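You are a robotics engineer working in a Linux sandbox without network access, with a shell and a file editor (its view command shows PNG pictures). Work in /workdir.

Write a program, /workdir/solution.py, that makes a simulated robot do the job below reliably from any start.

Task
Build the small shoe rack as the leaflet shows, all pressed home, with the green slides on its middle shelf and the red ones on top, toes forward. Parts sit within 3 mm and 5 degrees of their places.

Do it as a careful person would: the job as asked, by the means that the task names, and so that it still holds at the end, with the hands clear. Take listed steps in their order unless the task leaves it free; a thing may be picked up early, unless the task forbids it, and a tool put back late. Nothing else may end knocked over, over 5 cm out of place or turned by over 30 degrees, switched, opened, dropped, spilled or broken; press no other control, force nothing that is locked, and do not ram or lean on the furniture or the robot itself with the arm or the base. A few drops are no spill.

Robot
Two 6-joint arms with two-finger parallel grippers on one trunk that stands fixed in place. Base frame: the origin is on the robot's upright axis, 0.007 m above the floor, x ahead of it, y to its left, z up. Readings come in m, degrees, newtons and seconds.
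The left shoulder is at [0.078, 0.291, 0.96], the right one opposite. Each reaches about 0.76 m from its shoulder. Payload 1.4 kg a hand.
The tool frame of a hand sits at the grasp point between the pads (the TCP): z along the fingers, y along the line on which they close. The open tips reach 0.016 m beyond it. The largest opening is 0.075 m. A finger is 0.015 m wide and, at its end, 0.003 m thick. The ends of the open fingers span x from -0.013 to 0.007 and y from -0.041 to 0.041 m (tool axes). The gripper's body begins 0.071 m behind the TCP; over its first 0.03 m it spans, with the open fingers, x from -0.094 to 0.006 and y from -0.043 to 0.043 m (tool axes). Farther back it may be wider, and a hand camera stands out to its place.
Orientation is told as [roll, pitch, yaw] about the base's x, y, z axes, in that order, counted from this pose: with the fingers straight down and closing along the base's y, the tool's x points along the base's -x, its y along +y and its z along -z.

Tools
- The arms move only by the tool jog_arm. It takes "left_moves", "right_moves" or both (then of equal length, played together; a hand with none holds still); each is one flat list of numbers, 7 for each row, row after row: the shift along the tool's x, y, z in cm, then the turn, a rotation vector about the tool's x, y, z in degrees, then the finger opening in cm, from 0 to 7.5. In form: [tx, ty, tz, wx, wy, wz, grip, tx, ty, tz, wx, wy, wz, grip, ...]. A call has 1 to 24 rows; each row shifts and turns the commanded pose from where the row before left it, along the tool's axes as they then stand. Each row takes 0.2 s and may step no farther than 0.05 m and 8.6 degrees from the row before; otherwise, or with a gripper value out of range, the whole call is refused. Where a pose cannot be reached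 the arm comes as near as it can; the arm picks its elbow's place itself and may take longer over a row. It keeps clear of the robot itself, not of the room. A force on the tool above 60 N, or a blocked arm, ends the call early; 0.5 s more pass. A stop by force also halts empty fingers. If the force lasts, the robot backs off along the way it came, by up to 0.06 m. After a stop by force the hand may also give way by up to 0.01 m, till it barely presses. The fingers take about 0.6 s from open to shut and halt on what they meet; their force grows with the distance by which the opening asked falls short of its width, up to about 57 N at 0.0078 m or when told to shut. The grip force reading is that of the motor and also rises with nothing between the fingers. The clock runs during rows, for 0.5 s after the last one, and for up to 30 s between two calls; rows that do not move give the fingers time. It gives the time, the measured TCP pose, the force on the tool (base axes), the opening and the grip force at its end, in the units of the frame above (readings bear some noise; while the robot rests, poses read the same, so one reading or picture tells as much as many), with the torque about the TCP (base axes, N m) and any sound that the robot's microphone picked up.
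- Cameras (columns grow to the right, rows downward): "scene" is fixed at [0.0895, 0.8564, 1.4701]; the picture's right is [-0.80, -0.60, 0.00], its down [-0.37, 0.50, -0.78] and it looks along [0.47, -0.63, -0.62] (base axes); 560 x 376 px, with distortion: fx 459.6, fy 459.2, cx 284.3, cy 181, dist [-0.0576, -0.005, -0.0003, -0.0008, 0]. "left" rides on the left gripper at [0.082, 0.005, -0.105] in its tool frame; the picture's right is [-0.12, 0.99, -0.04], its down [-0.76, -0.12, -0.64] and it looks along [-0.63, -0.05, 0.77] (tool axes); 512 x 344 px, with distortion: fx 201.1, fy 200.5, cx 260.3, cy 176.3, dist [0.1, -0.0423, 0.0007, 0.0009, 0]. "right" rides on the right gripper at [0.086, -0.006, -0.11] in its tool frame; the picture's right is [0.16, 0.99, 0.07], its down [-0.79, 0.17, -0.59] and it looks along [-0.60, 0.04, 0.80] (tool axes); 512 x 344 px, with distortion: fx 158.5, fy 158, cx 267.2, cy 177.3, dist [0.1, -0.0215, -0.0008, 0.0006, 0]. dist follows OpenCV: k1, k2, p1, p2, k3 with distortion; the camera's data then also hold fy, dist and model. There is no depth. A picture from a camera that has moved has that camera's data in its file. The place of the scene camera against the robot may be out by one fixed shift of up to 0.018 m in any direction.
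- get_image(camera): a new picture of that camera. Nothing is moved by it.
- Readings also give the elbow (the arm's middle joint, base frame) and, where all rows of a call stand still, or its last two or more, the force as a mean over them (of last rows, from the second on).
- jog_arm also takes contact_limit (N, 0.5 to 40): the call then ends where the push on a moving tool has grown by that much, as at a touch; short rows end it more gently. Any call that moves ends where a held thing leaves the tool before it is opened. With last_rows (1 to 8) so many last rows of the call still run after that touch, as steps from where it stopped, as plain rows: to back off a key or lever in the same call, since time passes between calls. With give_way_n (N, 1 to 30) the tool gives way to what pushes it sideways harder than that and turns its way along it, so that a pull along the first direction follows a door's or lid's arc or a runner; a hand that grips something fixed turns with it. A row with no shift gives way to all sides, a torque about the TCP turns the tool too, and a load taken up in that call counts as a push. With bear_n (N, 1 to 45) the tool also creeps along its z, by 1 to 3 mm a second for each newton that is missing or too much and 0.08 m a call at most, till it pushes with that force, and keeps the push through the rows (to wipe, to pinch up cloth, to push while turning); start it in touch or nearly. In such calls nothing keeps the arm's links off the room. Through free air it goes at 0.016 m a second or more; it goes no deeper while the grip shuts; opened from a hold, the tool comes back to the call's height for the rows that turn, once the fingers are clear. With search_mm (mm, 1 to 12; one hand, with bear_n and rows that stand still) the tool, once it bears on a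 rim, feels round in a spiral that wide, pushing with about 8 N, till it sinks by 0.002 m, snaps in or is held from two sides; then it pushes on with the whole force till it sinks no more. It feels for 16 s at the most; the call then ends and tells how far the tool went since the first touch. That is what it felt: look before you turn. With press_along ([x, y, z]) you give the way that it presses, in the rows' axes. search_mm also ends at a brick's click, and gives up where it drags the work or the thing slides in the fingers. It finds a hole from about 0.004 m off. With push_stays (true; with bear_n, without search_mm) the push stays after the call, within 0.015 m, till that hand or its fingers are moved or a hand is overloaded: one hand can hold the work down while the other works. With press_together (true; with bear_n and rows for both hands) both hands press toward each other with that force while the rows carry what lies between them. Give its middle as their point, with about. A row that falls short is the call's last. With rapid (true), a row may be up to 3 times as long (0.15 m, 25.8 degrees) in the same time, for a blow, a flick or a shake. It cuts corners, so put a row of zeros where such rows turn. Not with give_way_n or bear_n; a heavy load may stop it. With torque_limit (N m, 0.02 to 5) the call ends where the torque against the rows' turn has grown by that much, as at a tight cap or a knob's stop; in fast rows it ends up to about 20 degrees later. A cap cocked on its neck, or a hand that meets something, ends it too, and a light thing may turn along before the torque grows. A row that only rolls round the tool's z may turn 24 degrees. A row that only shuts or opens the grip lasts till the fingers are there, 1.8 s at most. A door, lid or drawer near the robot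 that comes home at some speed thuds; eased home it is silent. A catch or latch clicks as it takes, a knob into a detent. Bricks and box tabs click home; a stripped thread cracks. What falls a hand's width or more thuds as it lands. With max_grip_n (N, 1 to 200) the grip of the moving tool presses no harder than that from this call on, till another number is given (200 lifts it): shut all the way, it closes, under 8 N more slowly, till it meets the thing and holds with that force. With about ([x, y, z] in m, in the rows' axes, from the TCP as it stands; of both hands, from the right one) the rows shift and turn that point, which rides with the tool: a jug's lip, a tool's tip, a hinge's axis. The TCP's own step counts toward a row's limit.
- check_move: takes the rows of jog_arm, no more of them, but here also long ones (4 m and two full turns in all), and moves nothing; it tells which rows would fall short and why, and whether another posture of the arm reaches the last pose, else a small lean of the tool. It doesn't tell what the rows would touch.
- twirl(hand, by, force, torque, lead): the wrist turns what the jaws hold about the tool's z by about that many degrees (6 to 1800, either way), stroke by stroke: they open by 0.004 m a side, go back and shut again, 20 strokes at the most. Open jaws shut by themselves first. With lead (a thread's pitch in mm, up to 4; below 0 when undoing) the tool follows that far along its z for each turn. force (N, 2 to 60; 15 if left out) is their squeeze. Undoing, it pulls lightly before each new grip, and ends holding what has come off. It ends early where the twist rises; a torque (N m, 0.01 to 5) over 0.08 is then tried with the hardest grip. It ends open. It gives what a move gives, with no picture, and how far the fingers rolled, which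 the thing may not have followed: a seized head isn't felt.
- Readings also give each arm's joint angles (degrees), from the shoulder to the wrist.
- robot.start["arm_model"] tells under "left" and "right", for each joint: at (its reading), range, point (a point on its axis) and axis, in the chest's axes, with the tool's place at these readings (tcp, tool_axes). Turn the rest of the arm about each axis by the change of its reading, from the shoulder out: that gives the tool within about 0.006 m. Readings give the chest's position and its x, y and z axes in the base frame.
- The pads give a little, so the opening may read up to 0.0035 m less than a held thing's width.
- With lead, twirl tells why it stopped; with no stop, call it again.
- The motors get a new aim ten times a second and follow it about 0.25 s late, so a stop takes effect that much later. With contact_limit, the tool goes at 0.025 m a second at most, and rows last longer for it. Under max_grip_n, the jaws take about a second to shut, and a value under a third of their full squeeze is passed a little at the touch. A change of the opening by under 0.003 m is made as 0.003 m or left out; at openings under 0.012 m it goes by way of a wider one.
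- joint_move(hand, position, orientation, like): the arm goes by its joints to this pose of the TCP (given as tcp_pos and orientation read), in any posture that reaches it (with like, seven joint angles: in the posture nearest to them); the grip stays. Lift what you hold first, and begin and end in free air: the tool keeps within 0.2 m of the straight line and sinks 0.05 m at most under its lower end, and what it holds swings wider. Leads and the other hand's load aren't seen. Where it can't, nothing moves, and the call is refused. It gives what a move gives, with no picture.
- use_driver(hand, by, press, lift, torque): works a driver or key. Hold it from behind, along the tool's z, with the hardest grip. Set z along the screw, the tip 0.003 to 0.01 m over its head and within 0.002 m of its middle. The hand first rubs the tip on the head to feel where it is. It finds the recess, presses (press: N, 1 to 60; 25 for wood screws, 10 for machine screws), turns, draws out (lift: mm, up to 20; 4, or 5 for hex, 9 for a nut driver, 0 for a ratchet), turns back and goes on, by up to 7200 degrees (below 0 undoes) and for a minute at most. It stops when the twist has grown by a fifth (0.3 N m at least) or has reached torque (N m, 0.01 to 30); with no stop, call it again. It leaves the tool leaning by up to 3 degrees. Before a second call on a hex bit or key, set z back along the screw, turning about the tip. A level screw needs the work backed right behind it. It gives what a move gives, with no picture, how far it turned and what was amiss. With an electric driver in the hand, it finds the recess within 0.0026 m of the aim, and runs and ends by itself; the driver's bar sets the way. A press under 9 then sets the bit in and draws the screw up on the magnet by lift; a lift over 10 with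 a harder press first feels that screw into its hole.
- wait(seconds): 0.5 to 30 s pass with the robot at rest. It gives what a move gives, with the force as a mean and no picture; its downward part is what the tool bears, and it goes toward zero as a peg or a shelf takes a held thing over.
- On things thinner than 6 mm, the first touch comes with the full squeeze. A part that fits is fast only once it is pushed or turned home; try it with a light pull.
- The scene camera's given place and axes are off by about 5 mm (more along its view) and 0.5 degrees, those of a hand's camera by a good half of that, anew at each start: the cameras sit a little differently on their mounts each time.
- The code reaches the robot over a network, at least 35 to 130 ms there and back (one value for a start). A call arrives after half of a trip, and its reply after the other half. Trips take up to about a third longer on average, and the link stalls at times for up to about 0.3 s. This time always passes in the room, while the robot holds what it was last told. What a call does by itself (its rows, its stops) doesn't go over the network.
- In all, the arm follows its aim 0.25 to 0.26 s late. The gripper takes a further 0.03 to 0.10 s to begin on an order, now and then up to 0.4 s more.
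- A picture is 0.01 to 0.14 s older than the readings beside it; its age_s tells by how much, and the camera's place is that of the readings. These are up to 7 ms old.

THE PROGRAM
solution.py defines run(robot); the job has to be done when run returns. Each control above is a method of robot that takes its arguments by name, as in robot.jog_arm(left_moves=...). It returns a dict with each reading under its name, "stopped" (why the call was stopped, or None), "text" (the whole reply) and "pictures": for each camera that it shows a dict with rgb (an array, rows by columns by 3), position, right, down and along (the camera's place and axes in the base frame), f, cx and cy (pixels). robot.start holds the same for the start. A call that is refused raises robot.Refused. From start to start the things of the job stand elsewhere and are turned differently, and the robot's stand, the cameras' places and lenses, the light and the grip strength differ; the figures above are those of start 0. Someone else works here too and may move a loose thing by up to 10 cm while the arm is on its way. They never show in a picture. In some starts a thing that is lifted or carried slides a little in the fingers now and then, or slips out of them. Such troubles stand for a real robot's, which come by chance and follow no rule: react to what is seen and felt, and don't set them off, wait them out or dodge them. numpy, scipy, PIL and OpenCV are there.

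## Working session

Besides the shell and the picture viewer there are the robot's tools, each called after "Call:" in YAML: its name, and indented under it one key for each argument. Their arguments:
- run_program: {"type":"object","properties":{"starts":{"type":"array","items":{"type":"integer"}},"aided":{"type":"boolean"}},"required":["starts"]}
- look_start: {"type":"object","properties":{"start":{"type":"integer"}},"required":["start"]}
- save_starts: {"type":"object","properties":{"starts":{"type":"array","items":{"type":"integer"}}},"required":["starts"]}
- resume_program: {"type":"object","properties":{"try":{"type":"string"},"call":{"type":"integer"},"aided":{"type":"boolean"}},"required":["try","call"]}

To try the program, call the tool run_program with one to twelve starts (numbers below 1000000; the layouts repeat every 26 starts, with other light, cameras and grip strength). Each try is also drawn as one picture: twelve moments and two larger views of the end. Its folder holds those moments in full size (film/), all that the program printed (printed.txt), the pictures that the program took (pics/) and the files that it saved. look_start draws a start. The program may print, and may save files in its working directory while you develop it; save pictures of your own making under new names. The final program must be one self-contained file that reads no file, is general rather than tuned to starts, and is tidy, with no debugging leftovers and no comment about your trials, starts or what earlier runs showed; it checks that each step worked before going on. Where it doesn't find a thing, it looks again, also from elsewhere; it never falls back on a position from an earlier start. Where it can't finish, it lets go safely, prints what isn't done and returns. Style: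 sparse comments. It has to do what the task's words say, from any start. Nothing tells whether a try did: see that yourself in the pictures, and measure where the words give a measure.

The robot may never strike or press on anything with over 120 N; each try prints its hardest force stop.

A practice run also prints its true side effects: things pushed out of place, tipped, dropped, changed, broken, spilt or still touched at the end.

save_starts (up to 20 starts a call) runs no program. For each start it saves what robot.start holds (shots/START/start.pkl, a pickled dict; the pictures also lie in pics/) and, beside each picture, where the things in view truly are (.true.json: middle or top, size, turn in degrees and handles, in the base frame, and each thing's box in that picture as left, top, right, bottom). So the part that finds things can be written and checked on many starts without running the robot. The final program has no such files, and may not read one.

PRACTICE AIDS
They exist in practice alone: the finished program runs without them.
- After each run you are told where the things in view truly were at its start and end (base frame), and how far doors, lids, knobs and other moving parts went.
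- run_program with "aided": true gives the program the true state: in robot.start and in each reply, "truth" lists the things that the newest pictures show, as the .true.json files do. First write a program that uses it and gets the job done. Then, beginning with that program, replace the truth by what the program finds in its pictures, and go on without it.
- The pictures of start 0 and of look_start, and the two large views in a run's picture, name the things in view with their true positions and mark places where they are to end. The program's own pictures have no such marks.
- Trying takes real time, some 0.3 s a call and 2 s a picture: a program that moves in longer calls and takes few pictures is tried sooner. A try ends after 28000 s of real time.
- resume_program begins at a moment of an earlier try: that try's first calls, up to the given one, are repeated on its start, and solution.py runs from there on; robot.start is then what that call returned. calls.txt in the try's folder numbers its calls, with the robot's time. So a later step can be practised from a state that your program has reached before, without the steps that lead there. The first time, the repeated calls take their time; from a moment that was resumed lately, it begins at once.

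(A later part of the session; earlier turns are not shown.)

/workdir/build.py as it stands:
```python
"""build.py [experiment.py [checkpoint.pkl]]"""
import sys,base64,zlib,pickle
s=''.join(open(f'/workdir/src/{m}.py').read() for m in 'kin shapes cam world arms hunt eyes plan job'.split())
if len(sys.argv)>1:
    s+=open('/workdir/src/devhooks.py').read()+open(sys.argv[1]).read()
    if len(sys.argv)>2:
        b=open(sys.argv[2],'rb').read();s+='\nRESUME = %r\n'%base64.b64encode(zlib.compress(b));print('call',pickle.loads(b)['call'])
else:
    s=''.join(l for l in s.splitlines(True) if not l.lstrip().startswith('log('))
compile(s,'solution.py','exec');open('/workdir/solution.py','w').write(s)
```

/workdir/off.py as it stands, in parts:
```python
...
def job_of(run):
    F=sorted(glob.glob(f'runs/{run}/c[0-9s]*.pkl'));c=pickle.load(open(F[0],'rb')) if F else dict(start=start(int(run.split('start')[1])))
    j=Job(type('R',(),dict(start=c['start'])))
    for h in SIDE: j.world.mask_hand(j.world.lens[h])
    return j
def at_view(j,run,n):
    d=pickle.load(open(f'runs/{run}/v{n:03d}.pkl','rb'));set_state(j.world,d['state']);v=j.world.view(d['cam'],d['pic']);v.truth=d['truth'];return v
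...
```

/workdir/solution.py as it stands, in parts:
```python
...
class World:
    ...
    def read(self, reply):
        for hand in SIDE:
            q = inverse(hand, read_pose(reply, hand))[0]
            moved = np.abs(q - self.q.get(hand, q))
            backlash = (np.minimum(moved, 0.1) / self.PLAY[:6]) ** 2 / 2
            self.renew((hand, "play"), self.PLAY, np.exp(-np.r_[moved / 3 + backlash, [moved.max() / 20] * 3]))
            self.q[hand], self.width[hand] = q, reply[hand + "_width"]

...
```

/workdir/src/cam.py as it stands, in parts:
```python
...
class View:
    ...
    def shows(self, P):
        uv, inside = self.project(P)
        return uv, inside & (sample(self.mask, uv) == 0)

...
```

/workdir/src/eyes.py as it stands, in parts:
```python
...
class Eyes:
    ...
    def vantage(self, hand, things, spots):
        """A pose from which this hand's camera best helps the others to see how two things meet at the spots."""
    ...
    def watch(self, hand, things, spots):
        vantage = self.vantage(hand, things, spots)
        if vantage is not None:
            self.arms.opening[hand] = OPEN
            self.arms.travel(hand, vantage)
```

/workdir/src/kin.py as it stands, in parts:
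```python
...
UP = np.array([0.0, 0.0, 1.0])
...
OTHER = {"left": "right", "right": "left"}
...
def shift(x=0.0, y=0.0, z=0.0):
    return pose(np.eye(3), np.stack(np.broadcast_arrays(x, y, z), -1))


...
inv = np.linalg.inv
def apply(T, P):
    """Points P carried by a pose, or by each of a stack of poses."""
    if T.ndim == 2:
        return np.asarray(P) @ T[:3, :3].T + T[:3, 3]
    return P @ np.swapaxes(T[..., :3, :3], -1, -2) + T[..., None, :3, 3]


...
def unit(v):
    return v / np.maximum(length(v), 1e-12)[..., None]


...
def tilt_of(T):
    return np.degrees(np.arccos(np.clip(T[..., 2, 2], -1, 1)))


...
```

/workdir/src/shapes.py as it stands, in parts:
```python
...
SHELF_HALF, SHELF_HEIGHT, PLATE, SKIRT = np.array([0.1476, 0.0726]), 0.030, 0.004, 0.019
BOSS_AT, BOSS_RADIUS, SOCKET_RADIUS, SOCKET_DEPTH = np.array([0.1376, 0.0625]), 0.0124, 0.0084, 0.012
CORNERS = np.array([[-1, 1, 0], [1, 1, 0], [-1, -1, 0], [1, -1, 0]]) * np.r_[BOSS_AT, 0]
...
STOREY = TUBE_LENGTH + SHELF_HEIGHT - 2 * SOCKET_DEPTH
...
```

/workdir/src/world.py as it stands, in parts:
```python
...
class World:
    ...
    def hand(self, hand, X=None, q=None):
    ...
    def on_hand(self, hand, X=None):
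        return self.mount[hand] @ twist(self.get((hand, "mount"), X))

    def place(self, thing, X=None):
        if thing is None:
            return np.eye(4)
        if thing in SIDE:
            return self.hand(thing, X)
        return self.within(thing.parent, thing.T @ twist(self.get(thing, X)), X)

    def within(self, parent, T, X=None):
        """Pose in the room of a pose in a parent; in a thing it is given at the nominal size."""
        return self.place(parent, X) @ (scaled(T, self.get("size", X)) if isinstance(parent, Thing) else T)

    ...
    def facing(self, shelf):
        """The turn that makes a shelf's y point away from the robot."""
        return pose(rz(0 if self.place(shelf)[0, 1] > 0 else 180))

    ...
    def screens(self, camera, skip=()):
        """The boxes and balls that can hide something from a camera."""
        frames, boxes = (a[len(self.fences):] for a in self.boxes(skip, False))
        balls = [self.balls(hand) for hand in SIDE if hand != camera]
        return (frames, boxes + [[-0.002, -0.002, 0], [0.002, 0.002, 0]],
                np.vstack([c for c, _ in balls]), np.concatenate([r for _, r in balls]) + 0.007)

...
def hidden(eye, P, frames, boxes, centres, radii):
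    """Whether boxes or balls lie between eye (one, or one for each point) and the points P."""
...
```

```bash
cd /workdir && cat > t50.py <<'E'
from off import *
L=pickle.load(open('/tmp/watch.pkl','rb'))
def frac(w,h,T,th):
    C=T@w.on_hand(h);P=apply(w.place(th),th.shape.marks*w.size)
    s=w.lens[h].shows(apply(inv(C),P))[1]&~hidden(C[:3,3],P,*w.screens(h,[th]))
    return '%.2f/%2.0f'%(s.mean(),np.degrees(np.arcsin(-unit(P.mean(0)-C[:3,3])[2])))
for c in [c for c in L if c['step']=='the pink shelf' and (not {'cr','bl'}&c['saw'] or c['n']>11)]:
    j=job_of(c['run']);at_view(j,c['run'],c['view']);w=j.world;h=c['h'];b,cr,p=w.shelves
    T=w.facing(cr)@shift(z=STOREY+SOCKET_DEPTH);spots=apply(w.within(cr,T),(CORNERS-SHELF_HEIGHT*UP)*w.size)+.01*UP
    out=[]
    for k in range(3):
        V=j.eyes.vantage(h,[cr,p],spots);out.append(' '.join(frac(w,h,V,t) for t in w.shelves))
    print(c['run'],c['n'],''.join(sorted(c['saw'])),'%.0f'%(180-tilt_of(w.hand(OTHER[h]))),' | '.join(out))
E
python t50.py
```

```text
047_start170 12 blcrpi 88 0.47/44 0.17/30 0.72/10 | 0.75/33 0.23/17 0.82/-4 | 0.75/45 0.23/31 0.60/12
047_start177 15 blcrpi 89 0.33/54 0.33/43 0.88/23 | 0.38/45 0.35/32 0.40/ 9 | 0.38/47 0.33/36 0.97/17
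048_start168 18 blcrpi 89 0.35/51 0.15/40 0.40/22 | 0.40/54 0.30/44 0.60/26 | 0.35/54 0.28/45 0.55/28
048_start181 20 pi 89 0.47/56 0.17/45 0.97/28 | 0.60/50 0.17/35 0.42/14 | 0.35/54 0.23/41 0.90/21
048_start183 19 crpi 88 0.23/55 0.23/46 0.78/30 | 0.15/55 0.30/46 0.62/27 | 0.33/51 0.30/41 0.95/25
048_start183 4 pi 92 0.15/52 0.17/42 0.62/23 | 0.33/50 0.28/39 0.60/21 | 0.03/57 0.03/46 0.93/22
048_start184 20 blcrpi 88 0.53/47 0.25/35 0.53/15 | 0.60/45 0.30/34 0.72/15 | 0.33/55 0.33/43 0.78/22
049_start190 18 pi 89 0.50/55 0.23/45 0.88/28 | 0.38/57 0.20/47 0.82/31 | 0.40/53 0.20/40 0.88/20
049_start190 10 pi 91 0.45/55 0.17/45 0.90/31 | 0.53/47 0.15/35 0.90/20 | 0.40/53 0.20/40 0.88/23
049_start193 4 pi 89 0.55/46 0.30/34 0.55/15 | 0.17/61 0.33/49 0.78/29 | 0.30/53 0.33/42 0.80/21
```

```bash
cd /workdir && for s in 048_start184 048_start183 048_start168; do echo $s; awk '/STEP 13/{f=1} /STEP 14/{f=0} f' runs/$s/log.txt | grep "seen\|landed" | sed 's/  */ /g; s/\[ /[/g; s/ #[0-9]*//; s/ seen//' | cut -c1-120; done
```

```text
048_start184
[828] [0.5 0.7 3.8] [1.7 0.7 -1.6] [0.5 0.1 5.5] [1.7 0.1 0. ] [-0.2 -0.1 -0.5] aim [0. 0.]
[832] [-0.2 0.9 0.2] [0.8 0.8 -3.4] [-0.2 0.4 1.4] [0.7 0.4 -2.2] [-0.2 0.4 0.3] aim [0. 0.]
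[835] [-0.2 0.6 0.6] [1.3 0.5 -2.5] [-0.2 -0.1 1.9] [1.3 -0.2 -1.2] [0.6 0. 0.5] aim [0. 0.]
[838] [-0.7 0.6 1.9] [-0.4 0.6 4. ] [-0.7 0.5 1.2] [-0.5 0.5 3.2] [-0.5 0. 0. ] aim [0. 0.]
[840] [-0.9 1.2 -0.1] [0.4 1.1 -0.5] [-1. 0.6 -1.9] [0.4 0.5 -2.4] [-0.4 0.7 1.2] aim [0. 0.]
[840] landed beside
[844] [-0.8 -0.7 2.8] [-0.1 -0.7 0.1] [-0.8 -1. 3.1] [-0.1 -1. 0.4] [-0.2 -0.7 0.5] aim [-0.4 -0.8]
[846] [-1. 0. 0.2] [0.5 -0.1 -0.6] [-1.1 -0.7 -0.8] [0.5 -0.8 -1.6] [0.7 0.1 0.9] aim [-0.4 -0.8]
[847] [-1.1 1.9 -0.9] [1.7 1.7 -1.4] [-1.1 0.6 -2.9] [1.6 0.5 -3.3] [-1. 1.2 0.7] aim [-0.4 -0.8]
[847] landed beside
[851] [-1.1 -1.1 2.9] [-0.8 -1.2 1.8] [-1.1 -1.3 3. ] [-0.8 -1.3 2. ] [-0.2 -0.1 0.7] aim [-0.9 -1.5]
[853] [-1.5 1.6 -2.1] [1.6 1.5 -2.6] [-1.5 0.2 -2.7] [1.5 0.1 -3.2] [-0.4 0.5 1. ] aim [-0.9 -1.5]
[855] [-1.4 2.4 -6.5] [2.6 2.3 -1.4] [-1.4 0.6 -8.7] [2.5 0.5 -3.5] [-0.5 -0.3 -0.5] aim [-0.9 -1.5]
[855] landed beside
[862] [-0. -1.8 4.7] [-1.3 -1.7 5.7] [0. -1.2 5.3] [-1.2 -1.1 6.3] [-0.3 -0.3 -0.3] aim [-1.2 -2. ]
[866] [0. -3.9 5.4] [-2.1 -3.7 6.5] [0.1 -2.9 4.8] [-2.1 -2.8 5.8] [-0.7 -0.2 -0.5] aim [-1.2 -2. ]
[869] [-0.6 -1.4 3.7] [0.2 -1.4 3.6] [-0.6 -1.8 3.5] [0.2 -1.8 3.4] [-0.4 0. -0.6] aim [-1.2 -2. ]
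[872] [-1.6 -1.5 3. ] [-1.2 -1.5 2.8] [-1.6 -1.7 3.4] [-1.2 -1.7 3.2] [0. -0.5 -0.4] aim [-1.2 -2. ]
[874] [-1.3 -1.5 1.4] [0.4 -1.6 1.5] [-1.4 -2.3 0.1] [0.4 -2.4 0.3] [-0.8 -0.4 1.4] aim [-1.2 -2. ]
[874] landed beside
[878] [-3. 0.2 2.4] [-1.5 0.1 0.1] [-3. -0.5 2.7] [-1.5 -0.5 0.4] [0.7 0. 0. ] aim [-2.3 -0.9]
[880] [-3.2 0.7 1.8] [0.3 0.5 1. ] [-3.2 -0.9 0.4] [0.2 -1. -0.3] [-1.2 -0.2 1.4] aim [-2.3 -0.9]
[880] landed beside
[883] [0.1 -1.8 2.4] [1. -1.8 4.6] [0.1 -2.2 1.9] [1. -2.2 4.1] [0.5 -0.3 -0.3] aim [0.3 -1.8]
[885] [-0.6 -0.7 3. ] [1.9 -0.9 3.2] [-0.6 -1.9 0.3] [1.9 -2. 0.4] [-0.5 -0.8 2.2] aim [0.3 -1.8]
[885] landed beside
[894] [-0.2 -2.3 6. ] [-0.7 -2.3 6.4] [-0.2 -2.1 5.8] [-0.7 -2.1 6.1] [-0.6 -0.1 0.3] aim [1. -1.1]
[897] [1.4 -1.6 3.4] [0.6 -1.5 2.9] [1.5 -1.2 3.8] [0.6 -1.1 3.3] [-0.5 -0.3 0.3] aim [1. -1.1]
[899] [1.5 -1.4 0.1] [0.9 -1.3 -0.9] [1.5 -1.1 -0.9] [0.9 -1. -1.8] [-0.4 1.1 0.1] aim [1. -1.1]
[901] [1.4 0.1 0.5] [2.6 0. -0.4] [1.3 -0.5 -1.5] [2.6 -0.5 -2.3] [-0.9 0.9 2.4] aim [1. -1.1]
[902] [0.8 1.7 -2.9] [3.9 1.6 0.6] [0.7 0.3 -5.4] [3.8 0.2 -1.9] [-1.2 0.3 0.6] aim [1. -1.1]
[902] landed beside
[906] [1.4 -0.1 4.1] [1.5 -0.1 4.2] [1.4 -0.1 3.5] [1.5 -0.1 3.7] [-0.8 -0.9 -0.7] aim [0.7 1.1]
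[908] [1.2 0.9 -0.4] [1.4 0.9 -1.7] [1.2 0.7 -2.1] [1.4 0.7 -3.3] [-0.7 0.2 0.9] aim [0.7 1.1]
[909] [0.6 1. -5.3] [0.8 1. -8.3] [0.6 1. -6.4] [0.8 1. -9.3] [-1.6 0.8 0.5] aim [0.7 1.1]
[911] [0.8 1. -9.3] [1.3 1. -12.9] [0.8 0.8 -10.1] [1.3 0.8 -13.7] [-0.3 0.4 1. ] aim [0.7 1.1]
048_start183
[795] [-1.5 0.1 0.1] [-2.2 0.4 -1. ] [-1.3 0.4 2.7] [-2. 0.7 1.6] [-1. 0.3 0.4] aim [0. 0.]
[798] [0.1 -0.8 0.9] [-0.2 -0.7 0.3] [0.2 -0.7 1.5] [-0.2 -0.5 0.8] [0. -0.4 -0.1] aim [0. 0.]
[800] [0.6 -1. -1.8] [-0. -0.7 -2.4] [0.7 -0.7 -1.9] [0.1 -0.4 -2.5] [-0.3 0.4 0.3] aim [0. 0.]
[800] landed beside
[804] [0.7 1.6 3.1] [1.5 1.3 3. ] [0.5 1.2 2.7] [1.3 0.9 2.5] [0.7 0.2 1.5] aim [0.4 0.6]
[808] [-0.2 2. 1.4] [-0.1 2. 1.2] [-0.2 2. 2.4] [-0.2 2. 2.2] [-0.2 0.4 -0.2] aim [0.4 0.6]
[811] [0.6 0.8 2.6] [1.1 0.6 3. ] [0.5 0.6 2.5] [1. 0.4 3. ] [0. 0.7 0.7] aim [0.4 0.6]
[814] [0.6 -0.3 -0.7] [0.7 -0.3 0.2] [0.6 -0.3 -2.2] [0.7 -0.4 -1.3] [1.4 -0.4 0.9] aim [0.4 0.6]
[816] [1.5 -0.7 -0.2] [1.4 -0.6 -0.4] [1.6 -0.6 -2.8] [1.4 -0.6 -3. ] [-0.5 0.8 1.3] aim [0.4 0.6]
[816] landed beside
[819] [0. 1.2 4.7] [0.4 1. 3.8] [-0.1 1. 4.6] [0.3 0.8 3.7] [0.9 -0.7 0.1] aim [-1.1 0.9]
[827] [-1. 1.7 6. ] [-1.4 1.9 5.8] [-1. 1.9 5.7] [-1.3 2. 5.5] [0.8 0. 0.6] aim [-1.1 0.9]
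[829] [-0.1 0.7 0.1] [-0.8 1. 0.6] [0.1 1.1 -1.5] [-0.7 1.4 -0.9] [-0.4 -0.4 0.9] aim [-1.1 0.9]
[831] [0.4 -0.6 1. ] [-1.6 0.3 1.5] [0.8 0.3 -2.3] [-1.3 1.2 -1.9] [0.4 -0.8 0.9] aim [-1.1 0.9]
[831] landed beside
[835] [-0.1 0.4 3.1] [-0.7 0.7 1.8] [0. 0.7 3.5] [-0.6 1. 2.1] [0.3 0.1 -0.7] aim [-1.8 0.2]
[838] [-2.9 -1. 2.5] [-2.9 -1. 1.7] [-2.9 -1. 2.8] [-2.9 -0.9 2.1] [0.2 -0.3 0.5] aim [-1.8 0.2]
[842] [-1.1 -1. 3.2] [-0.9 -1. 3.7] [-1.1 -1. 3.3] [-0.9 -1.1 3.8] [-0.4 0.9 0.8] aim [-1.8 0.2]
[845] [-2.2 1.7 2.8] [-1.3 1.4 3.4] [-2.3 1.3 2.7] [-1.5 1. 3.3] [-0.9 -0.1 0.2] aim [-1.8 0.2]
[849] [-2.3 0.9 2.2] [-2. 0.8 2.4] [-2.3 0.8 2.7] [-2.1 0.7 2.8] [-1. 0. 0.] aim [-1.8 0.2]
[851] [-1.8 0.9 0.9] [-1.4 0.7 0.4] [-1.9 0.7 -0.5] [-1.5 0.5 -0.9] [-0.4 -0.2 0.9] aim [-1.8 0.2]
[853] [-1.8 1. 2.6] [-1.2 0.8 1.4] [-1.9 0.8 -0.5] [-1.3 0.5 -1.8] [0.1 -0.3 1.1] aim [-1.8 0.2]
[853] landed beside
[864] [-0.3 2.5 4.6] [0.3 2.3 4.8] [-0.4 2.3 4.7] [0.2 2. 5. ] [-0.2 0.2 -1.3] aim [0.3 1.9]
[866] [0.4 1.9 -0.4] [1. 1.7 0.8] [0.2 1.6 -1.4] [0.9 1.4 -0.2] [-0.1 0.6 0.4] aim [0.3 1.9]
[868] [0.7 1.1 0.2] [0.7 1.1 1.5] [0.7 1.1 -2.2] [0.7 1.1 -0.9] [0.4 -0.9 1. ] aim [0.3 1.9]
[870] [0.3 -0.3 -9. ] [-0.2 -0.1 -8.7] [0.4 -0.1 -9.6] [-0.1 0.1 -9.3] [0.3 1. 0.5] aim [0.3 1.9]
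048_start168
[796] [-1.5 0.8 4.2] [0.1 1.3 -0.4] [-1.3 0. 4.7] [0.4 0.5 0.1] [0.4 0.4 -0.5] aim [0. 0.]
[799] [-0.3 1. 3.4] [-1.1 0.8 2.6] [-0.4 1.3 3.6] [-1.2 1.1 2.7] [0.3 -0.4 0. ] aim [0. 0.]
[802] [-0. -0. 3.7] [0.3 0.1 4. ] [0. -0.2 3.5] [0.4 -0.1 3.8] [0.7 0. -0.2] aim [0. 0.]
[804] [-0.1 0.5 -1.5] [0.8 0.7 -2.5] [0. 0.1 -2.5] [0.9 0.3 -3.5] [0.7 0.3 2. ] aim [0. 0.]
[804] landed beside
[807] [-0.4 0.4 3. ] [0.1 0.6 2.8] [-0.4 0.2 3.2] [0.2 0.3 2.9] [0.1 0.6 -0.5] aim [-0.3 -1. ]
[811] [-0.1 -0.3 1.9] [0. -0.3 3. ] [-0.1 -0.3 1.7] [0. -0.3 2.8] [0.2 -0.3 0.4] aim [-0.3 -1. ]
[813] [-0.5 0.3 -1. ] [-0.3 0.3 -1.9] [-0.5 0.2 -2.1] [-0.2 0.2 -3.1] [0.7 -0.2 1.3] aim [-0.3 -1. ]
[814] [-0.4 0.3 -0.4] [-0. 0.4 -1.5] [-0.3 0.2 -2.3] [-0. 0.3 -3.4] [1.7 0.7 3. ] aim [-0.3 -1. ]
[814] landed beside
[817] [0.2 -2.1 3. ] [-0.1 -2.1 2.4] [0.2 -1.9 3.6] [-0.1 -2. 2.9] [-0.3 -0.8 -0.1] aim [0.8 -1.4]
[824] [0.7 -1.5 4.9] [0.7 -1.6 5.2] [0.7 -1.5 5. ] [0.7 -1.5 5.3] [-0.4 1.3 0.8] aim [0.8 -1.4]
[827] [0.6 -0.8 -0.7] [0.9 -0.8 -1.1] [0.7 -1. -1.4] [0.9 -0.9 -1.8] [0.1 1. 2.4] aim [0.8 -1.4]
[828] [0.5 -0.2 -0.4] [1.7 0.1 -0.6] [0.6 -0.8 -2.1] [1.8 -0.5 -2.3] [0.8 1.6 3.7] aim [0.8 -1.4]
[828] landed beside
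[832] [-0.6 -1.2 4.1] [-1.2 -1.4 6.1] [-0.7 -1. 3.8] [-1.2 -1.1 5.8] [0.2 0.9 -0.7] aim [-1.8 -0.5]
[834] [-1.2 -1.8 3.5] [-2.5 -2.1 2.5] [-1.4 -1.2 3.8] [-2.7 -1.5 2.8] [-0.2 0.3 -0.3] aim [-1.8 -0.5]
[838] [-0.8 -1.2 3. ] [-1.7 -1.4 5. ] [-0.9 -0.8 2.4] [-1.8 -1. 4.4] [0. 0.7 -1.1] aim [-1.8 -0.5]
[840] [-0.9 -0.5 0.3] [-1.5 -0.6 0.3] [-1. -0.2 -1.5] [-1.6 -0.3 -1.4] [1.1 -0.4 2.1] aim [-1.8 -0.5]
[842] [-0.9 -0.4 1.7] [-1.7 -0.6 1.6] [-1. 0. -1.6] [-1.8 -0.2 -1.7] [0. -0.7 4.5] aim [-1.8 -0.5]
[843] [-1.1 -0.3 3.2] [-1.7 -0.4 2.8] [-1.2 0. -1.6] [-1.8 -0.1 -2. ] [-0.2 -1. 7.1] aim [-1.8 -0.5]
[843] landed beside
[852] [-1.3 1.1 6.8] [-1.1 1.1 7.2] [-1.3 1. 6.8] [-1.1 1. 7.3] [-0.1 0.8 1.2] aim [-1.4 0.5]
[855] [-1.3 1.1 -0.8] [-0.8 1.2 -1.8] [-1.3 0.9 -1.8] [-0.8 1. -2.9] [0.7 0.7 1.3] aim [-1.4 0.5]
[857] [-1.3 1.3 -0.8] [-0.5 1.5 -1.8] [-1.3 0.9 -2.5] [-0.4 1.1 -3.5] [1.5 0.2 2.2] aim [-1.4 0.5]
[858] [-1.1 1.1 -7.9] [-0.5 1.3 -10.5] [-1.1 0.8 -8.6] [-0.5 1. -11.2] [0.4 0. 0.7] aim [-1.4 0.5]
```

```bash
cd /workdir && python build.py && cat > unused.py <<'E'
import ast,re,collections
s=open('solution.py').read();t=ast.parse(s)
loads=collections.Counter(n.id if isinstance(n,ast.Name) else n.attr for n in ast.walk(t) if isinstance(n,(ast.Name,ast.Attribute)) and isinstance(n.ctx,ast.Load))
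for n in ast.walk(t):
    if isinstance(n,(ast.FunctionDef,ast.ClassDef)) and not loads[n.name] and n.name not in('run','__init__'): print('def',n.name)
    if isinstance(n,ast.Attribute) and isinstance(n.ctx,ast.Store) and not loads[n.attr]: print('attr',n.attr,n.lineno)
    if isinstance(n,ast.Name) and isinstance(n.ctx,ast.Store) and not loads[n.id] and n.id!='_': print('name',n.id,n.lineno)
    if isinstance(n,ast.FunctionDef):
        L={m.id for m in ast.walk(n) if isinstance(m,ast.Name) and isinstance(m.ctx,ast.Load)}
        for x in [m.id for m in ast.walk(n) if isinstance(m,ast.Name) and isinstance(m.ctx,ast.Store)]+[a.arg for a in n.args.args]:
            if x not in L and x not in('_','self'): print('local',n.name,x)
print(len(s.split('\n')),max(map(len,s.split('\n'))),re.findall(r'(?<![.\w])log\(|truth|sys\.|pickle|open\(|print\(',s))
E
python unused.py; grep -n "#" solution.py | grep -v "# --" | cut -c1-170; (timeout 500 python mock.py 8 2>&1 | tail -2)
```

```text
name SOCKET_RADIUS 204
2273 149 ['print(']
325:# A finger's sections along the tool's z: where its back edge lies and how thick it is at its front.
522:        # Two further unknowns: how far blur moves every edge, and how much of a thin wall counts to the top.
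902:            # The slots repeat, so a fit that is off by one of them meets many edges, too.
1422:# Places to look round from (for the left hand, mirrored for the right): x, y, z, heading, tilt.
1454:                risky = n > 2 and world.ground is None and LOOKOUTS[n][1] > outmost + 0.08  # a wall may stand beyond the things
1677:# How far to the side the fingers may come down: a slide's soft, round strap makes way for them.
1723:        self.whim = 0.0  # chance's part in a choice, so that what has failed isn't tried for ever
1771:        if bearing_on is not None:  # a tube that lies back between the fingers can't be seen going in
1931:SPRING_BACK = 0.0008  # of a slide, towards its heel, when its strap is let go
2166:            tubes.reverse()  # the block is emptied from the side where the next shelf lies
8 l35 r11 l11 r11 r41 | l32 | r24 | l47 r30 l29 r36 | | l14 r89 | l44 | r0 r49 | | | 446s sim 45s cpu
```

Call:
run_program:
  starts: [216,217,218,219,220,221,222,223,224,225]

```text
start 216: the program ran to its end; ended at 1084 s after 817 calls; force stops 0; side effects: none; picture: runs/050_start216/film.png
truly, at the start (base frame, m): small blue shelf middle [0.487, -0.008, 0.773], turned -110.0 degrees; small green slide middle [0.414, -0.359, 0.783], turned 169.0 degrees; small green slide middle [0.63, 0.378, 0.783], turned -152.0 degrees; small red slide middle [0.276, -0.337, 0.783], turned 143.0 degrees; small red slide middle [0.442, 0.423, 0.783], turned 172.0 degrees; small cream shelf middle [0.393, -0.234, 0.773], turned -14.0 degrees; small pink shelf middle [0.473, 0.272, 0.773], turned 166.0 degrees; short tube middle [0.344, -0.04, 0.825], turned 144.0 degrees; short tube middle [0.299, -0.03, 0.825], turned -85.0 degrees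; short tube middle [0.358, 0.025, 0.825], turned 127.0 degrees; short tube middle [0.313, 0.035, 0.825], turned -105.0 degrees; short tube middle [0.372, 0.091, 0.825], turned 32.0 degrees; short tube middle [0.327, 0.1, 0.825], turned 140.0 degrees; short tube middle [0.386, 0.156, 0.825], turned 168.0 degrees; short tube middle [0.341, 0.166, 0.825], turned 29.0 degrees; tube block middle [0.342, 0.063, 0.771], turned 78.0 degrees
truly, at the end (base frame, m): small blue shelf middle [0.491, -0.009, 0.773], turned -111.0 degrees; small green slide middle [0.471, -0.058, 0.936], turned 157.0 degrees; small green slide middle [0.511, 0.041, 0.936], turned 158.0 degrees; small red slide middle [0.509, 0.041, 1.06], turned 159.0 degrees; small red slide middle [0.471, -0.058, 1.06], turned 160.0 degrees; small cream shelf middle [0.491, -0.009, 0.897], turned 69.0 degrees; small pink shelf middle [0.491, -0.009, 1.022], turned 69.0 degrees; short tube middle [0.594, 0.092, 0.837], turned -147.0 degrees; short tube middle [0.387, -0.11, 0.837], turned -49.0 degrees; short tube middle [0.499, -0.153, 0.837], turned 87.0 degrees; short tube middle [0.483, 0.136, 0.837], turned -173.0 degrees; short tube middle [0.499, -0.153, 0.961], turned -8.0 degrees; short tube middle [0.595, 0.092, 0.961], turned -169.0 degrees; short tube middle [0.387, -0.11, 0.961], turned 159.0 degrees; short tube middle [0.483, 0.136, 0.961], turned 112.0 degrees

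start 217: the program ran to its end; ended at 1155 s after 907 calls; force stops 0; side effects: none; picture: runs/050_start217/film.png
truly, at the start (base frame, m): small blue shelf middle [0.478, 0.017, 0.761], turned -105.0 degrees; small green slide middle [0.238, -0.347, 0.771], turned 133.0 degrees; small green slide middle [0.383, -0.369, 0.771], turned 161.0 degrees; small red slide middle [0.482, 0.422, 0.771], turned 6.0 degrees; small red slide middle [0.618, 0.381, 0.771], turned 0.0 degrees; small cream shelf middle [0.374, -0.221, 0.761], turned 164.0 degrees; small pink shelf middle [0.504, 0.277, 0.761], turned 165.0 degrees; short tube middle [0.32, -0.043, 0.817], turned -52.0 degrees; short tube middle [0.274, -0.027, 0.817], turned 52.0 degrees; short tube middle [0.344, 0.025, 0.817], turned -85.0 degrees; short tube middle [0.298, 0.042, 0.817], turned 17.0 degrees; short tube middle [0.368, 0.094, 0.817], turned 12.0 degrees; short tube middle [0.322, 0.11, 0.817], turned 173.0 degrees; short tube middle [0.392, 0.162, 0.817], turned -160.0 degrees; short tube middle [0.345, 0.178, 0.817], turned 145.0 degrees; tube block middle [0.333, 0.068, 0.759], turned 71.0 degrees
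truly, at the end (base frame, m): small blue shelf middle [0.479, 0.019, 0.761], turned -105.0 degrees; small green slide middle [0.466, -0.036, 0.937], turned 165.0 degrees; small green slide middle [0.493, 0.075, 0.937], turned 166.0 degrees; small red slide middle [0.493, 0.075, 1.072], turned 165.0 degrees; small red slide middle [0.463, -0.037, 1.072], turned 165.0 degrees; small cream shelf middle [0.479, 0.019, 0.895], turned -105.0 degrees; small pink shelf middle [0.479, 0.019, 1.03], turned 75.0 degrees; short tube middle [0.578, 0.141, 0.83], turned 58.0 degrees; short tube middle [0.381, -0.102, 0.83], turned 117.0 degrees; short tube middle [0.506, -0.135, 0.83], turned 145.0 degrees; short tube middle [0.452, 0.174, 0.83], turned -23.0 degrees; short tube middle [0.506, -0.135, 0.964], turned 1.0 degrees; short tube middle [0.578, 0.141, 0.964], turned -108.0 degrees; short tube middle [0.38, -0.102, 0.964], turned 130.0 degrees; short tube middle [0.453, 0.174, 0.964], turned -136.0 degrees

start 218: the program ran to its end; ended at 1041 s after 799 calls; force stops 0; side effects: none; picture: runs/050_start218/film.png
truly, at the start (base frame, m): small blue shelf middle [0.468, 0.098, 0.774], turned -85.0 degrees; small green slide middle [0.499, -0.275, 0.784], turned -175.0 degrees; small green slide middle [0.454, 0.47, 0.784], turned -155.0 degrees; small red slide middle [0.303, -0.326, 0.784], turned 33.0 degrees; small red slide middle [0.213, 0.483, 0.784], turned 88.0 degrees; small cream shelf middle [0.399, 0.325, 0.774], turned -175.0 degrees; small pink shelf middle [0.441, -0.164, 0.774], turned -173.0 degrees; short tube middle [0.342, -0.021, 0.828], turned 21.0 degrees; short tube middle [0.294, -0.024, 0.828], turned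 21.0 degrees; short tube middle [0.338, 0.048, 0.828], turned -86.0 degrees; short tube middle [0.291, 0.046, 0.828], turned 67.0 degrees; short tube middle [0.335, 0.118, 0.828], turned 107.0 degrees; short tube middle [0.287, 0.116, 0.828], turned -39.0 degrees; short tube middle [0.331, 0.188, 0.828], turned 170.0 degrees; short tube middle [0.283, 0.185, 0.828], turned -171.0 degrees; tube block middle [0.313, 0.082, 0.772], turned 93.0 degrees
truly, at the end (base frame, m): small blue shelf middle [0.466, 0.093, 0.774], turned -85.0 degrees; small green slide middle [0.461, 0.149, 0.944], turned -174.0 degrees; small green slide middle [0.47, 0.038, 0.944], turned -175.0 degrees; small red slide middle [0.471, 0.037, 1.074], turned -174.0 degrees; small red slide middle [0.461, 0.149, 1.074], turned -174.0 degrees; small cream shelf middle [0.466, 0.093, 0.904], turned 95.0 degrees; small pink shelf middle [0.466, 0.093, 1.034], turned -85.0 degrees; short tube middle [0.416, -0.05, 0.97], turned -22.0 degrees; short tube middle [0.391, 0.224, 0.97], turned 129.0 degrees; short tube middle [0.516, 0.236, 0.97], turned -24.0 degrees; short tube middle [0.54, -0.038, 0.97], turned 24.0 degrees; short tube middle [0.415, -0.05, 0.84], turned 155.0 degrees; short tube middle [0.391, 0.224, 0.84], turned -83.0 degrees; short tube middle [0.54, -0.038, 0.84], turned -112.0 degrees; short tube middle [0.516, 0.235, 0.84], turned -64.0 degrees

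start 219: the program ran to its end; ended at 578 s after 408 calls; force stops 0; side effects: none; picture: runs/050_start219/film.png
truly, at the start (base frame, m): small blue shelf middle [0.473, 0.004, 0.766], turned -92.0 degrees; small green slide middle [0.37, 0.43, 0.776], turned -173.0 degrees; small green slide middle [0.514, 0.412, 0.776], turned 6.0 degrees; small red slide middle [0.286, -0.363, 0.776], turned -8.0 degrees; small red slide middle [0.52, -0.381, 0.776], turned 3.0 degrees; small cream shelf middle [0.429, 0.285, 0.766], turned 175.0 degrees; small pink shelf middle [0.378, -0.234, 0.766], turned 180.0 degrees; short tube middle [0.298, -0.066, 0.82], turned -98.0 degrees; short tube middle [0.252, -0.054, 0.82], turned 123.0 degrees; short tube middle [0.315, 0.001, 0.82], turned 134.0 degrees; short tube middle [0.269, 0.013, 0.82], turned -48.0 degrees; short tube middle [0.332, 0.068, 0.82], turned 84.0 degrees; short tube middle [0.286, 0.08, 0.82], turned 126.0 degrees; short tube middle [0.349, 0.135, 0.82], turned -159.0 degrees; short tube middle [0.303, 0.147, 0.82], turned 28.0 degrees; tube block middle [0.301, 0.04, 0.764], turned 76.0 degrees
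truly, at the end (base frame, m): small blue shelf middle [0.557, 0.019, 0.76], turned -41.0 degrees; small green slide middle [0.37, 0.43, 0.776], turned -173.0 degrees; small green slide middle [0.515, 0.412, 0.776], turned 6.0 degrees; small red slide middle [0.286, -0.363, 0.776], turned -8.0 degrees; small red slide middle [0.52, -0.381, 0.776], turned 3.0 degrees; small cream shelf middle [0.428, 0.297, 0.766], turned 178.0 degrees; small pink shelf middle [0.378, -0.249, 0.766], turned 176.0 degrees; short tube middle [0.298, -0.066, 0.82], turned -98.0 degrees; short tube middle [0.252, -0.054, 0.82], turned 123.0 degrees; short tube middle [0.316, 0.001, 0.82], turned 134.0 degrees; short tube middle [0.27, 0.013, 0.82], turned -49.0 degrees; short tube middle [0.415, 0.059, 0.832], turned 104.0 degrees; short tube middle [0.288, 0.08, 0.82], turned 126.0 degrees; short tube middle [0.703, -0.024, 0.82], turned -124.0 degrees; short tube middle [0.496, 0.153, 0.832], turned 167.0 degrees; tube block middle [0.302, 0.041, 0.764], turned 75.0 degrees
Stopped because the blue shelf isn't seen where it should be. Not done: a tube on the blue shelf, a tube on the blue shelf, the cream shelf, a green slide, a green slide, a tube on the cream shelf, a tube on the cream shelf, a tube on the cream shelf, a tube on the cream shelf, the check of a green slide, the check of a green slide, the pink shelf, a red slide, a red slide, the check of a red slide, the check of a red slide.

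start 220: the program ran to its end; ended at 1171 s after 877 calls; force stops 0; side effects: none; picture: runs/050_start220/film.png
truly, at the start (base frame, m): small blue shelf middle [0.505, -0.05, 0.774], turned -76.0 degrees; small green slide middle [0.634, -0.411, 0.784], turned 55.0 degrees; small green slide middle [0.482, -0.449, 0.784], turned 34.0 degrees; small red slide middle [0.431, 0.323, 0.784], turned -170.0 degrees; small red slide middle [0.258, 0.293, 0.784], turned -157.0 degrees; small cream shelf middle [0.392, 0.182, 0.774], turned 14.0 degrees; small pink shelf middle [0.454, -0.314, 0.768], turned -163.0 degrees; short tube middle [0.417, -0.184, 0.83], turned 152.0 degrees; short tube middle [0.37, -0.2, 0.83], turned 111.0 degrees; short tube middle [0.394, -0.115, 0.83], turned 26.0 degrees; short tube middle [0.347, -0.132, 0.83], turned -3.0 degrees; short tube middle [0.37, -0.047, 0.83], turned 22.0 degrees; short tube middle [0.323, -0.063, 0.83], turned 29.0 degrees; short tube middle [0.346, 0.022, 0.83], turned 3.0 degrees; short tube middle [0.299, 0.006, 0.83], turned -32.0 degrees; tube block middle [0.358, -0.089, 0.772], turned 109.0 degrees
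truly, at the end (base frame, m): small blue shelf middle [0.508, -0.052, 0.774], turned -76.0 degrees; small green slide middle [0.521, -0.108, 0.95], turned -167.0 degrees; small green slide middle [0.493, 0.004, 0.95], turned -166.0 degrees; small red slide middle [0.494, 0.006, 1.085], turned -165.0 degrees; small red slide middle [0.522, -0.107, 1.085], turned -166.0 degrees; small cream shelf middle [0.508, -0.052, 0.909], turned -76.0 degrees; small pink shelf middle [0.508, -0.052, 1.044], turned -76.0 degrees; short tube middle [0.48, -0.206, 0.978], turned 132.0 degrees; short tube middle [0.606, -0.174, 0.978], turned 107.0 degrees; short tube middle [0.537, 0.103, 0.978], turned 51.0 degrees; short tube middle [0.41, 0.071, 0.978], turned 8.0 degrees; short tube middle [0.48, -0.206, 0.843], turned 17.0 degrees; short tube middle [0.411, 0.071, 0.843], turned 54.0 degrees; short tube middle [0.537, 0.103, 0.843], turned 98.0 degrees; tube block middle [0.36, -0.089, 0.772], turned 109.0 degrees; rack board middle [0.451, -0.064, 0.752], turned -76.0 degrees

start 221: the program ran to its end; ended at 1315 s after 1073 calls; force stops 0; side effects: none; picture: runs/050_start221/film.png
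truly, at the start (base frame, m): small blue shelf middle [0.532, -0.005, 0.774], turned -103.0 degrees; small green slide middle [0.495, 0.393, 0.785], turned -4.0 degrees; small green slide middle [0.644, 0.363, 0.785], turned 0.0 degrees; small red slide middle [0.291, -0.343, 0.785], turned -26.0 degrees; small red slide middle [0.462, -0.393, 0.785], turned -14.0 degrees; small cream shelf middle [0.526, 0.25, 0.774], turned 167.0 degrees; small pink shelf middle [0.407, -0.245, 0.774], turned 164.0 degrees; short tube middle [0.362, -0.072, 0.829], turned 126.0 degrees; short tube middle [0.315, -0.06, 0.829], turned -171.0 degrees; short tube middle [0.379, -0.003, 0.829], turned 29.0 degrees; short tube middle [0.332, 0.009, 0.829], turned -159.0 degrees; short tube middle [0.396, 0.066, 0.829], turned 130.0 degrees; short tube middle [0.349, 0.077, 0.829], turned -121.0 degrees; short tube middle [0.413, 0.135, 0.829], turned -142.0 degrees; short tube middle [0.365, 0.146, 0.829], turned -45.0 degrees; tube block middle [0.364, 0.037, 0.772], turned 76.0 degrees
truly, at the end (base frame, m): small blue shelf middle [0.538, -0.028, 0.774], turned -104.0 degrees; small green slide middle [0.551, 0.027, 0.947], turned 166.0 degrees; small green slide middle [0.523, -0.083, 0.947], turned 166.0 degrees; small red slide middle [0.523, -0.084, 1.078], turned 166.0 degrees; small red slide middle [0.552, 0.027, 1.078], turned 167.0 degrees; small cream shelf middle [0.538, -0.028, 0.906], turned 76.0 degrees; small pink shelf middle [0.538, -0.028, 1.038], turned -104.0 degrees; short tube middle [0.566, -0.179, 0.973], turned 20.0 degrees; short tube middle [0.634, 0.092, 0.973], turned -156.0 degrees; short tube middle [0.443, -0.148, 0.973], turned -46.0 degrees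; short tube middle [0.443, -0.148, 0.842], turned 172.0 degrees; short tube middle [0.51, 0.122, 0.842], turned 99.0 degrees; short tube middle [0.51, 0.122, 0.973], turned -45.0 degrees; short tube middle [0.567, -0.179, 0.842], turned 112.0 degrees; short tube middle [0.633, 0.092, 0.842], turned 45.0 degrees

start 222: the program ran to its end; ended at 1103 s after 789 calls; force stops 0; side effects: none; picture: runs/050_start222/film.png
truly, at the start (base frame, m): small blue shelf middle [0.536, -0.182, 0.772], turned -92.0 degrees; small green slide middle [0.58, -0.578, 0.783], turned -20.0 degrees; small green slide middle [0.591, 0.212, 0.783], turned -174.0 degrees; small red slide middle [0.403, 0.236, 0.783], turned 169.0 degrees; small red slide middle [0.402, -0.574, 0.783], turned 170.0 degrees; small cream shelf middle [0.477, -0.439, 0.772], turned -2.0 degrees; small pink shelf middle [0.48, 0.083, 0.772], turned 177.0 degrees; short tube middle [0.403, -0.294, 0.83], turned 143.0 degrees; short tube middle [0.352, -0.293, 0.83], turned -86.0 degrees; short tube middle [0.403, -0.219, 0.83], turned 77.0 degrees; short tube middle [0.352, -0.219, 0.83], turned 82.0 degrees; short tube middle [0.403, -0.144, 0.83], turned -158.0 degrees; short tube middle [0.352, -0.144, 0.83], turned 32.0 degrees; short tube middle [0.403, -0.069, 0.83], turned -9.0 degrees; short tube middle [0.352, -0.069, 0.83], turned 22.0 degrees; tube block middle [0.377, -0.181, 0.77], turned 90.0 degrees
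truly, at the end (base frame, m): small blue shelf middle [0.533, -0.18, 0.772], turned -92.0 degrees; small green slide middle [0.532, -0.24, 0.954], turned 179.0 degrees; small green slide middle [0.534, -0.119, 0.954], turned 179.0 degrees; small red slide middle [0.53, -0.24, 1.093], turned 178.0 degrees; small red slide middle [0.534, -0.12, 1.093], turned 178.0 degrees; small cream shelf middle [0.533, -0.18, 0.911], turned -92.0 degrees; small pink shelf middle [0.533, -0.18, 1.05], turned 88.0 degrees; short tube middle [0.596, -0.329, 0.843], turned 142.0 degrees; short tube middle [0.604, -0.035, 0.843], turned -87.0 degrees; short tube middle [0.47, -0.031, 0.843], turned 46.0 degrees; short tube middle [0.462, -0.325, 0.843], turned 128.0 degrees; short tube middle [0.47, -0.031, 0.982], turned -159.0 degrees; short tube middle [0.596, -0.329, 0.982], turned -48.0 degrees; short tube middle [0.462, -0.325, 0.982], turned -27.0 degrees; short tube middle [0.605, -0.035, 0.982], turned 53.0 degrees; tube block middle [0.38, -0.181, 0.77], turned 90.0 degrees

start 223: the program ran to its end; ended at 1243 s after 970 calls; force stops 0; side effects: none; picture: runs/050_start223/film.png
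truly, at the start (base frame, m): small blue shelf middle [0.54, 0.143, 0.757], turned -91.0 degrees; small green slide middle [0.342, 0.513, 0.766], turned -111.0 degrees; small green slide middle [0.394, -0.256, 0.766], turned -133.0 degrees; small red slide middle [0.513, 0.558, 0.766], turned -10.0 degrees; small red slide middle [0.562, -0.245, 0.766], turned -10.0 degrees; small cream shelf middle [0.495, -0.107, 0.757], turned -2.0 degrees; small pink shelf middle [0.447, 0.367, 0.757], turned -163.0 degrees; short tube middle [0.381, 0.03, 0.807], turned 103.0 degrees; short tube middle [0.336, 0.026, 0.807], turned -60.0 degrees; short tube middle [0.375, 0.095, 0.807], turned -6.0 degrees; short tube middle [0.33, 0.091, 0.807], turned -130.0 degrees; short tube middle [0.369, 0.16, 0.807], turned -28.0 degrees; short tube middle [0.324, 0.156, 0.807], turned 136.0 degrees; short tube middle [0.363, 0.225, 0.807], turned 82.0 degrees; short tube middle [0.319, 0.221, 0.807], turned -91.0 degrees; tube block middle [0.35, 0.125, 0.755], turned 95.0 degrees
truly, at the end (base frame, m): small blue shelf middle [0.539, 0.145, 0.757], turned -91.0 degrees; small green slide middle [0.538, 0.092, 0.916], turned 179.0 degrees; small green slide middle [0.54, 0.197, 0.916], turned 179.0 degrees; small red slide middle [0.538, 0.092, 1.037], turned 179.0 degrees; small red slide middle [0.354, -0.133, 0.766], turned 82.0 degrees; small cream shelf middle [0.539, 0.145, 0.878], turned 89.0 degrees; small pink shelf middle [0.539, 0.145, 0.999], turned 89.0 degrees; short tube middle [0.595, 0.015, 0.819], turned -143.0 degrees; short tube middle [0.483, 0.274, 0.94], turned 67.0 degrees; short tube middle [0.601, 0.272, 0.819], turned 93.0 degrees; short tube middle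 [0.478, 0.018, 0.819], turned -106.0 degrees; short tube middle [0.484, 0.274, 0.819], turned -4.0 degrees; short tube middle [0.478, 0.018, 0.94], turned -170.0 degrees; short tube middle [0.6, 0.272, 0.94], turned 166.0 degrees; short tube middle [0.595, 0.015, 0.94], turned -82.0 degrees; tube block middle [0.354, 0.124, 0.755], turned 95.0 degrees
Stopped because the red slide isn't seen where it should be. Not done: a red slide, the check of a red slide, the check of a red slide.

start 224: the program ran to its end; ended at 902 s after 680 calls; force stops 0; side effects: none; picture: runs/050_start224/film.png
truly, at the start (base frame, m): small blue shelf middle [0.502, -0.034, 0.773], turned -99.0 degrees; small green slide middle [0.371, 0.358, 0.783], turned -164.0 degrees; small green slide middle [0.377, -0.418, 0.783], turned -160.0 degrees; small red slide middle [0.514, 0.371, 0.783], turned -170.0 degrees; small red slide middle [0.513, -0.41, 0.783], turned -175.0 degrees; small cream shelf middle [0.454, 0.208, 0.773], turned 177.0 degrees; small pink shelf middle [0.442, -0.291, 0.773], turned -177.0 degrees; short tube middle [0.338, -0.153, 0.824], turned 118.0 degrees; short tube middle [0.293, -0.147, 0.824], turned 150.0 degrees; short tube middle [0.347, -0.088, 0.824], turned 60.0 degrees; short tube middle [0.303, -0.082, 0.824], turned 57.0 degrees; short tube middle [0.356, -0.023, 0.824], turned 167.0 degrees; short tube middle [0.312, -0.016, 0.824], turned -151.0 degrees; short tube middle [0.366, 0.042, 0.824], turned -37.0 degrees; short tube middle [0.321, 0.049, 0.824], turned 80.0 degrees; tube block middle [0.33, -0.052, 0.771], turned 82.0 degrees
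truly, at the end (base frame, m): small blue shelf middle [0.499, -0.031, 0.773], turned -98.0 degrees; small green slide middle [0.507, 0.021, 0.933], turned 172.0 degrees; small green slide middle [0.491, -0.083, 0.933], turned 172.0 degrees; small red slide middle [0.505, 0.021, 1.056], turned 172.0 degrees; small red slide middle [0.49, -0.083, 1.056], turned 172.0 degrees; small cream shelf middle [0.499, -0.031, 0.896], turned -98.0 degrees; small pink shelf middle [0.499, -0.031, 1.018], turned -98.0 degrees; short tube middle [0.421, -0.151, 0.958], turned 42.0 degrees; short tube middle [0.538, -0.168, 0.958], turned 105.0 degrees; short tube middle [0.576, 0.088, 0.958], turned 105.0 degrees; short tube middle [0.46, 0.105, 0.958], turned 131.0 degrees; short tube middle [0.422, -0.151, 0.836], turned 167.0 degrees; short tube middle [0.538, -0.168, 0.836], turned 147.0 degrees; short tube middle [0.576, 0.088, 0.836], turned 23.0 degrees; short tube middle [0.459, 0.105, 0.836], turned 50.0 degrees; tube block middle [0.332, -0.052, 0.771], turned 82.0 degrees

start 225: the program ran to its end; ended at 1113 s after 806 calls; force stops 0; side effects: none; picture: runs/050_start225/film.png
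truly, at the start (base frame, m): small blue shelf middle [0.442, 0.171, 0.763], turned -93.0 degrees; small green slide middle [0.314, -0.231, 0.773], turned 20.0 degrees; small green slide middle [0.282, 0.541, 0.773], turned 179.0 degrees; small red slide middle [0.428, 0.553, 0.773], turned -13.0 degrees; small red slide middle [0.482, -0.228, 0.773], turned 14.0 degrees; small cream shelf middle [0.345, 0.412, 0.763], turned -174.0 degrees; small pink shelf middle [0.401, -0.082, 0.763], turned 176.0 degrees; short tube middle [0.237, 0.252, 0.819], turned 30.0 degrees; short tube middle [0.286, 0.265, 0.818], turned 14.0 degrees; short tube middle [0.246, 0.188, 0.818], turned -166.0 degrees; short tube middle [0.295, 0.194, 0.818], turned 21.0 degrees; short tube middle [0.255, 0.117, 0.818], turned -161.0 degrees; short tube middle [0.303, 0.123, 0.818], turned 109.0 degrees; short tube middle [0.263, 0.046, 0.818], turned -103.0 degrees; short tube middle [0.312, 0.052, 0.818], turned -156.0 degrees; tube block middle [0.275, 0.155, 0.761], turned -83.0 degrees
truly, at the end (base frame, m): small blue shelf middle [0.444, 0.175, 0.763], turned -94.0 degrees; small green slide middle [0.447, 0.232, 0.937], turned 177.0 degrees; small green slide middle [0.439, 0.119, 0.937], turned 177.0 degrees; small red slide middle [0.439, 0.117, 1.069], turned 176.0 degrees; small red slide middle [0.447, 0.232, 1.069], turned 176.0 degrees; small cream shelf middle [0.444, 0.175, 0.896], turned -94.0 degrees; small pink shelf middle [0.444, 0.175, 1.028], turned -94.0 degrees; short tube middle [0.518, 0.31, 0.831], turned 50.0 degrees; short tube middle [0.498, 0.03, 0.831], turned -88.0 degrees; short tube middle [0.39, 0.32, 0.831], turned -132.0 degrees; short tube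 middle [0.37, 0.039, 0.831], turned -11.0 degrees; short tube middle [0.517, 0.31, 0.963], turned -67.0 degrees; short tube middle [0.498, 0.03, 0.963], turned 128.0 degrees; short tube middle [0.39, 0.319, 0.963], turned -9.0 degrees; short tube middle [0.37, 0.039, 0.963], turned -153.0 degrees; tube block middle [0.278, 0.154, 0.761], turned -83.0 degrees
```

View /workdir/runs/050_start219/film.png

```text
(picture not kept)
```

```bash
cd /workdir && ls runs/050_start219 runs/050_start219/pics | head -20; ls runs/050_start219/pics | wc -l; grep -v get_image runs/050_start219/calls.txt | sed -n '50,56p' | cut -c1-250
```

```text
runs/050_start219:
calls.txt
film
film.png
pics
printed.txt
solution.py

runs/050_start219/pics:
000_left.json
000_left.png
000_right.json
000_right.png
000_scene.json
000_scene.png
006_scene.json
006_scene.png
007_left.json
007_left.png
008_right.json
494
104 136.6 s jog_arm
105 138.1 s jog_arm
106 139.5 s jog_arm
107 140.7 s jog_arm
108 142.1 s jog_arm
109 144.2 s jog_arm
110 148.3 s jog_arm
```

```bash
cd /workdir && awk '$2>185 && $2<320 {printf "%s:%s:%s ", $1, int($2), substr($4,1,3)}' runs/050_start219/calls.txt; echo; ls runs/050_start219/pics/*.png | sed 's/.*\///; s/.png//' | awk -F_ '$1>140 && $1<240' | tr '\n' ' '; cat runs/050_start219/pics/007_left.json | cut -c1-600
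```

```text
144:187:jog 145:187:get 146:187:get 147:190:jog 148:190:get 149:190:get 150:192:jog 151:195:jog 152:195:get 153:195:get 154:195:get 155:198:jog 156:201:jog 157:201:get 158:201:get 159:205:jog 160:205:get 161:205:get 162:208:jog 163:208:get 164:208:get 165:212:jog 166:212:get 167:212:get 168:215:jog 169:215:get 170:215:get 171:219:jog 172:219:get 173:219:get 174:221:jog 175:221:get 176:222:get 177:222:get 178:226:jog 179:229:jog 180:229:get 181:229:get 182:231:jog 183:231:get 184:231:get 185:234:jog 186:235:jog 187:236:jog 188:239:jog 189:239:get 190:239:get 191:239:get 192:245:jog 193:245:get 194:245:get 195:245:get 196:249:jog 197:252:jog 198:252:get 199:254:jog 200:254:get 201:259:jog 202:259:get 203:259:get 204:259:get 205:263:jog 206:264:jog 207:268:jog 208:269:get 209:269:get 210:269:get 211:274:jog 212:275:get 213:275:get 214:275:get 215:281:jog 216:281:get 217:281:get 218:281:get 219:287:jog 220:287:get 221:287:get 222:288:get 223:291:get 224:291:get 225:291:get 226:298:jog 227:298:get 228:298:get 229:298:get 230:303:jog 231:305:jog 232:305:get 233:309:jog 234:309:get 235:309:get 236:309:get 237:312:jog 238:313:jog 239:317:jog 240:317:get 241:317:get 242:317:get 
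142_left 145_right 146_left 147_scene 150_left 151_right 153_left 155_right 157_right 158_left 159_scene 162_left 163_right 165_left 166_right 169_left 170_right 173_right 174_left 175_scene 178_left 179_right 181_left 182_right 185_left 186_right 188_left 189_right 191_left 192_right 194_left 195_right 198_right 199_left 200_scene 203_left 204_right 206_left 207_right 213_scene 214_left 215_right 217_scene 218_left 219_right 222_left 224_left 227_right 228_left 229_scene 233_scene 234_left 235_right 237_scene 238_left 239_right {"position": [0.2459, 0.3917, 1.1233], "right": [0.2243, 0.9736, -0.0416], "down": [0.5131, -0.0816, 0.8544], "along": [0.8285, -0.213, -0.5178], "f": 172.9, "cx": 248.6, "cy": 174.4, "fy": 172.3, "dist": [0.0765, -0.0238, 0.0007, -0.0001, 0], "model": "radial", "age_s": 0.034}
```

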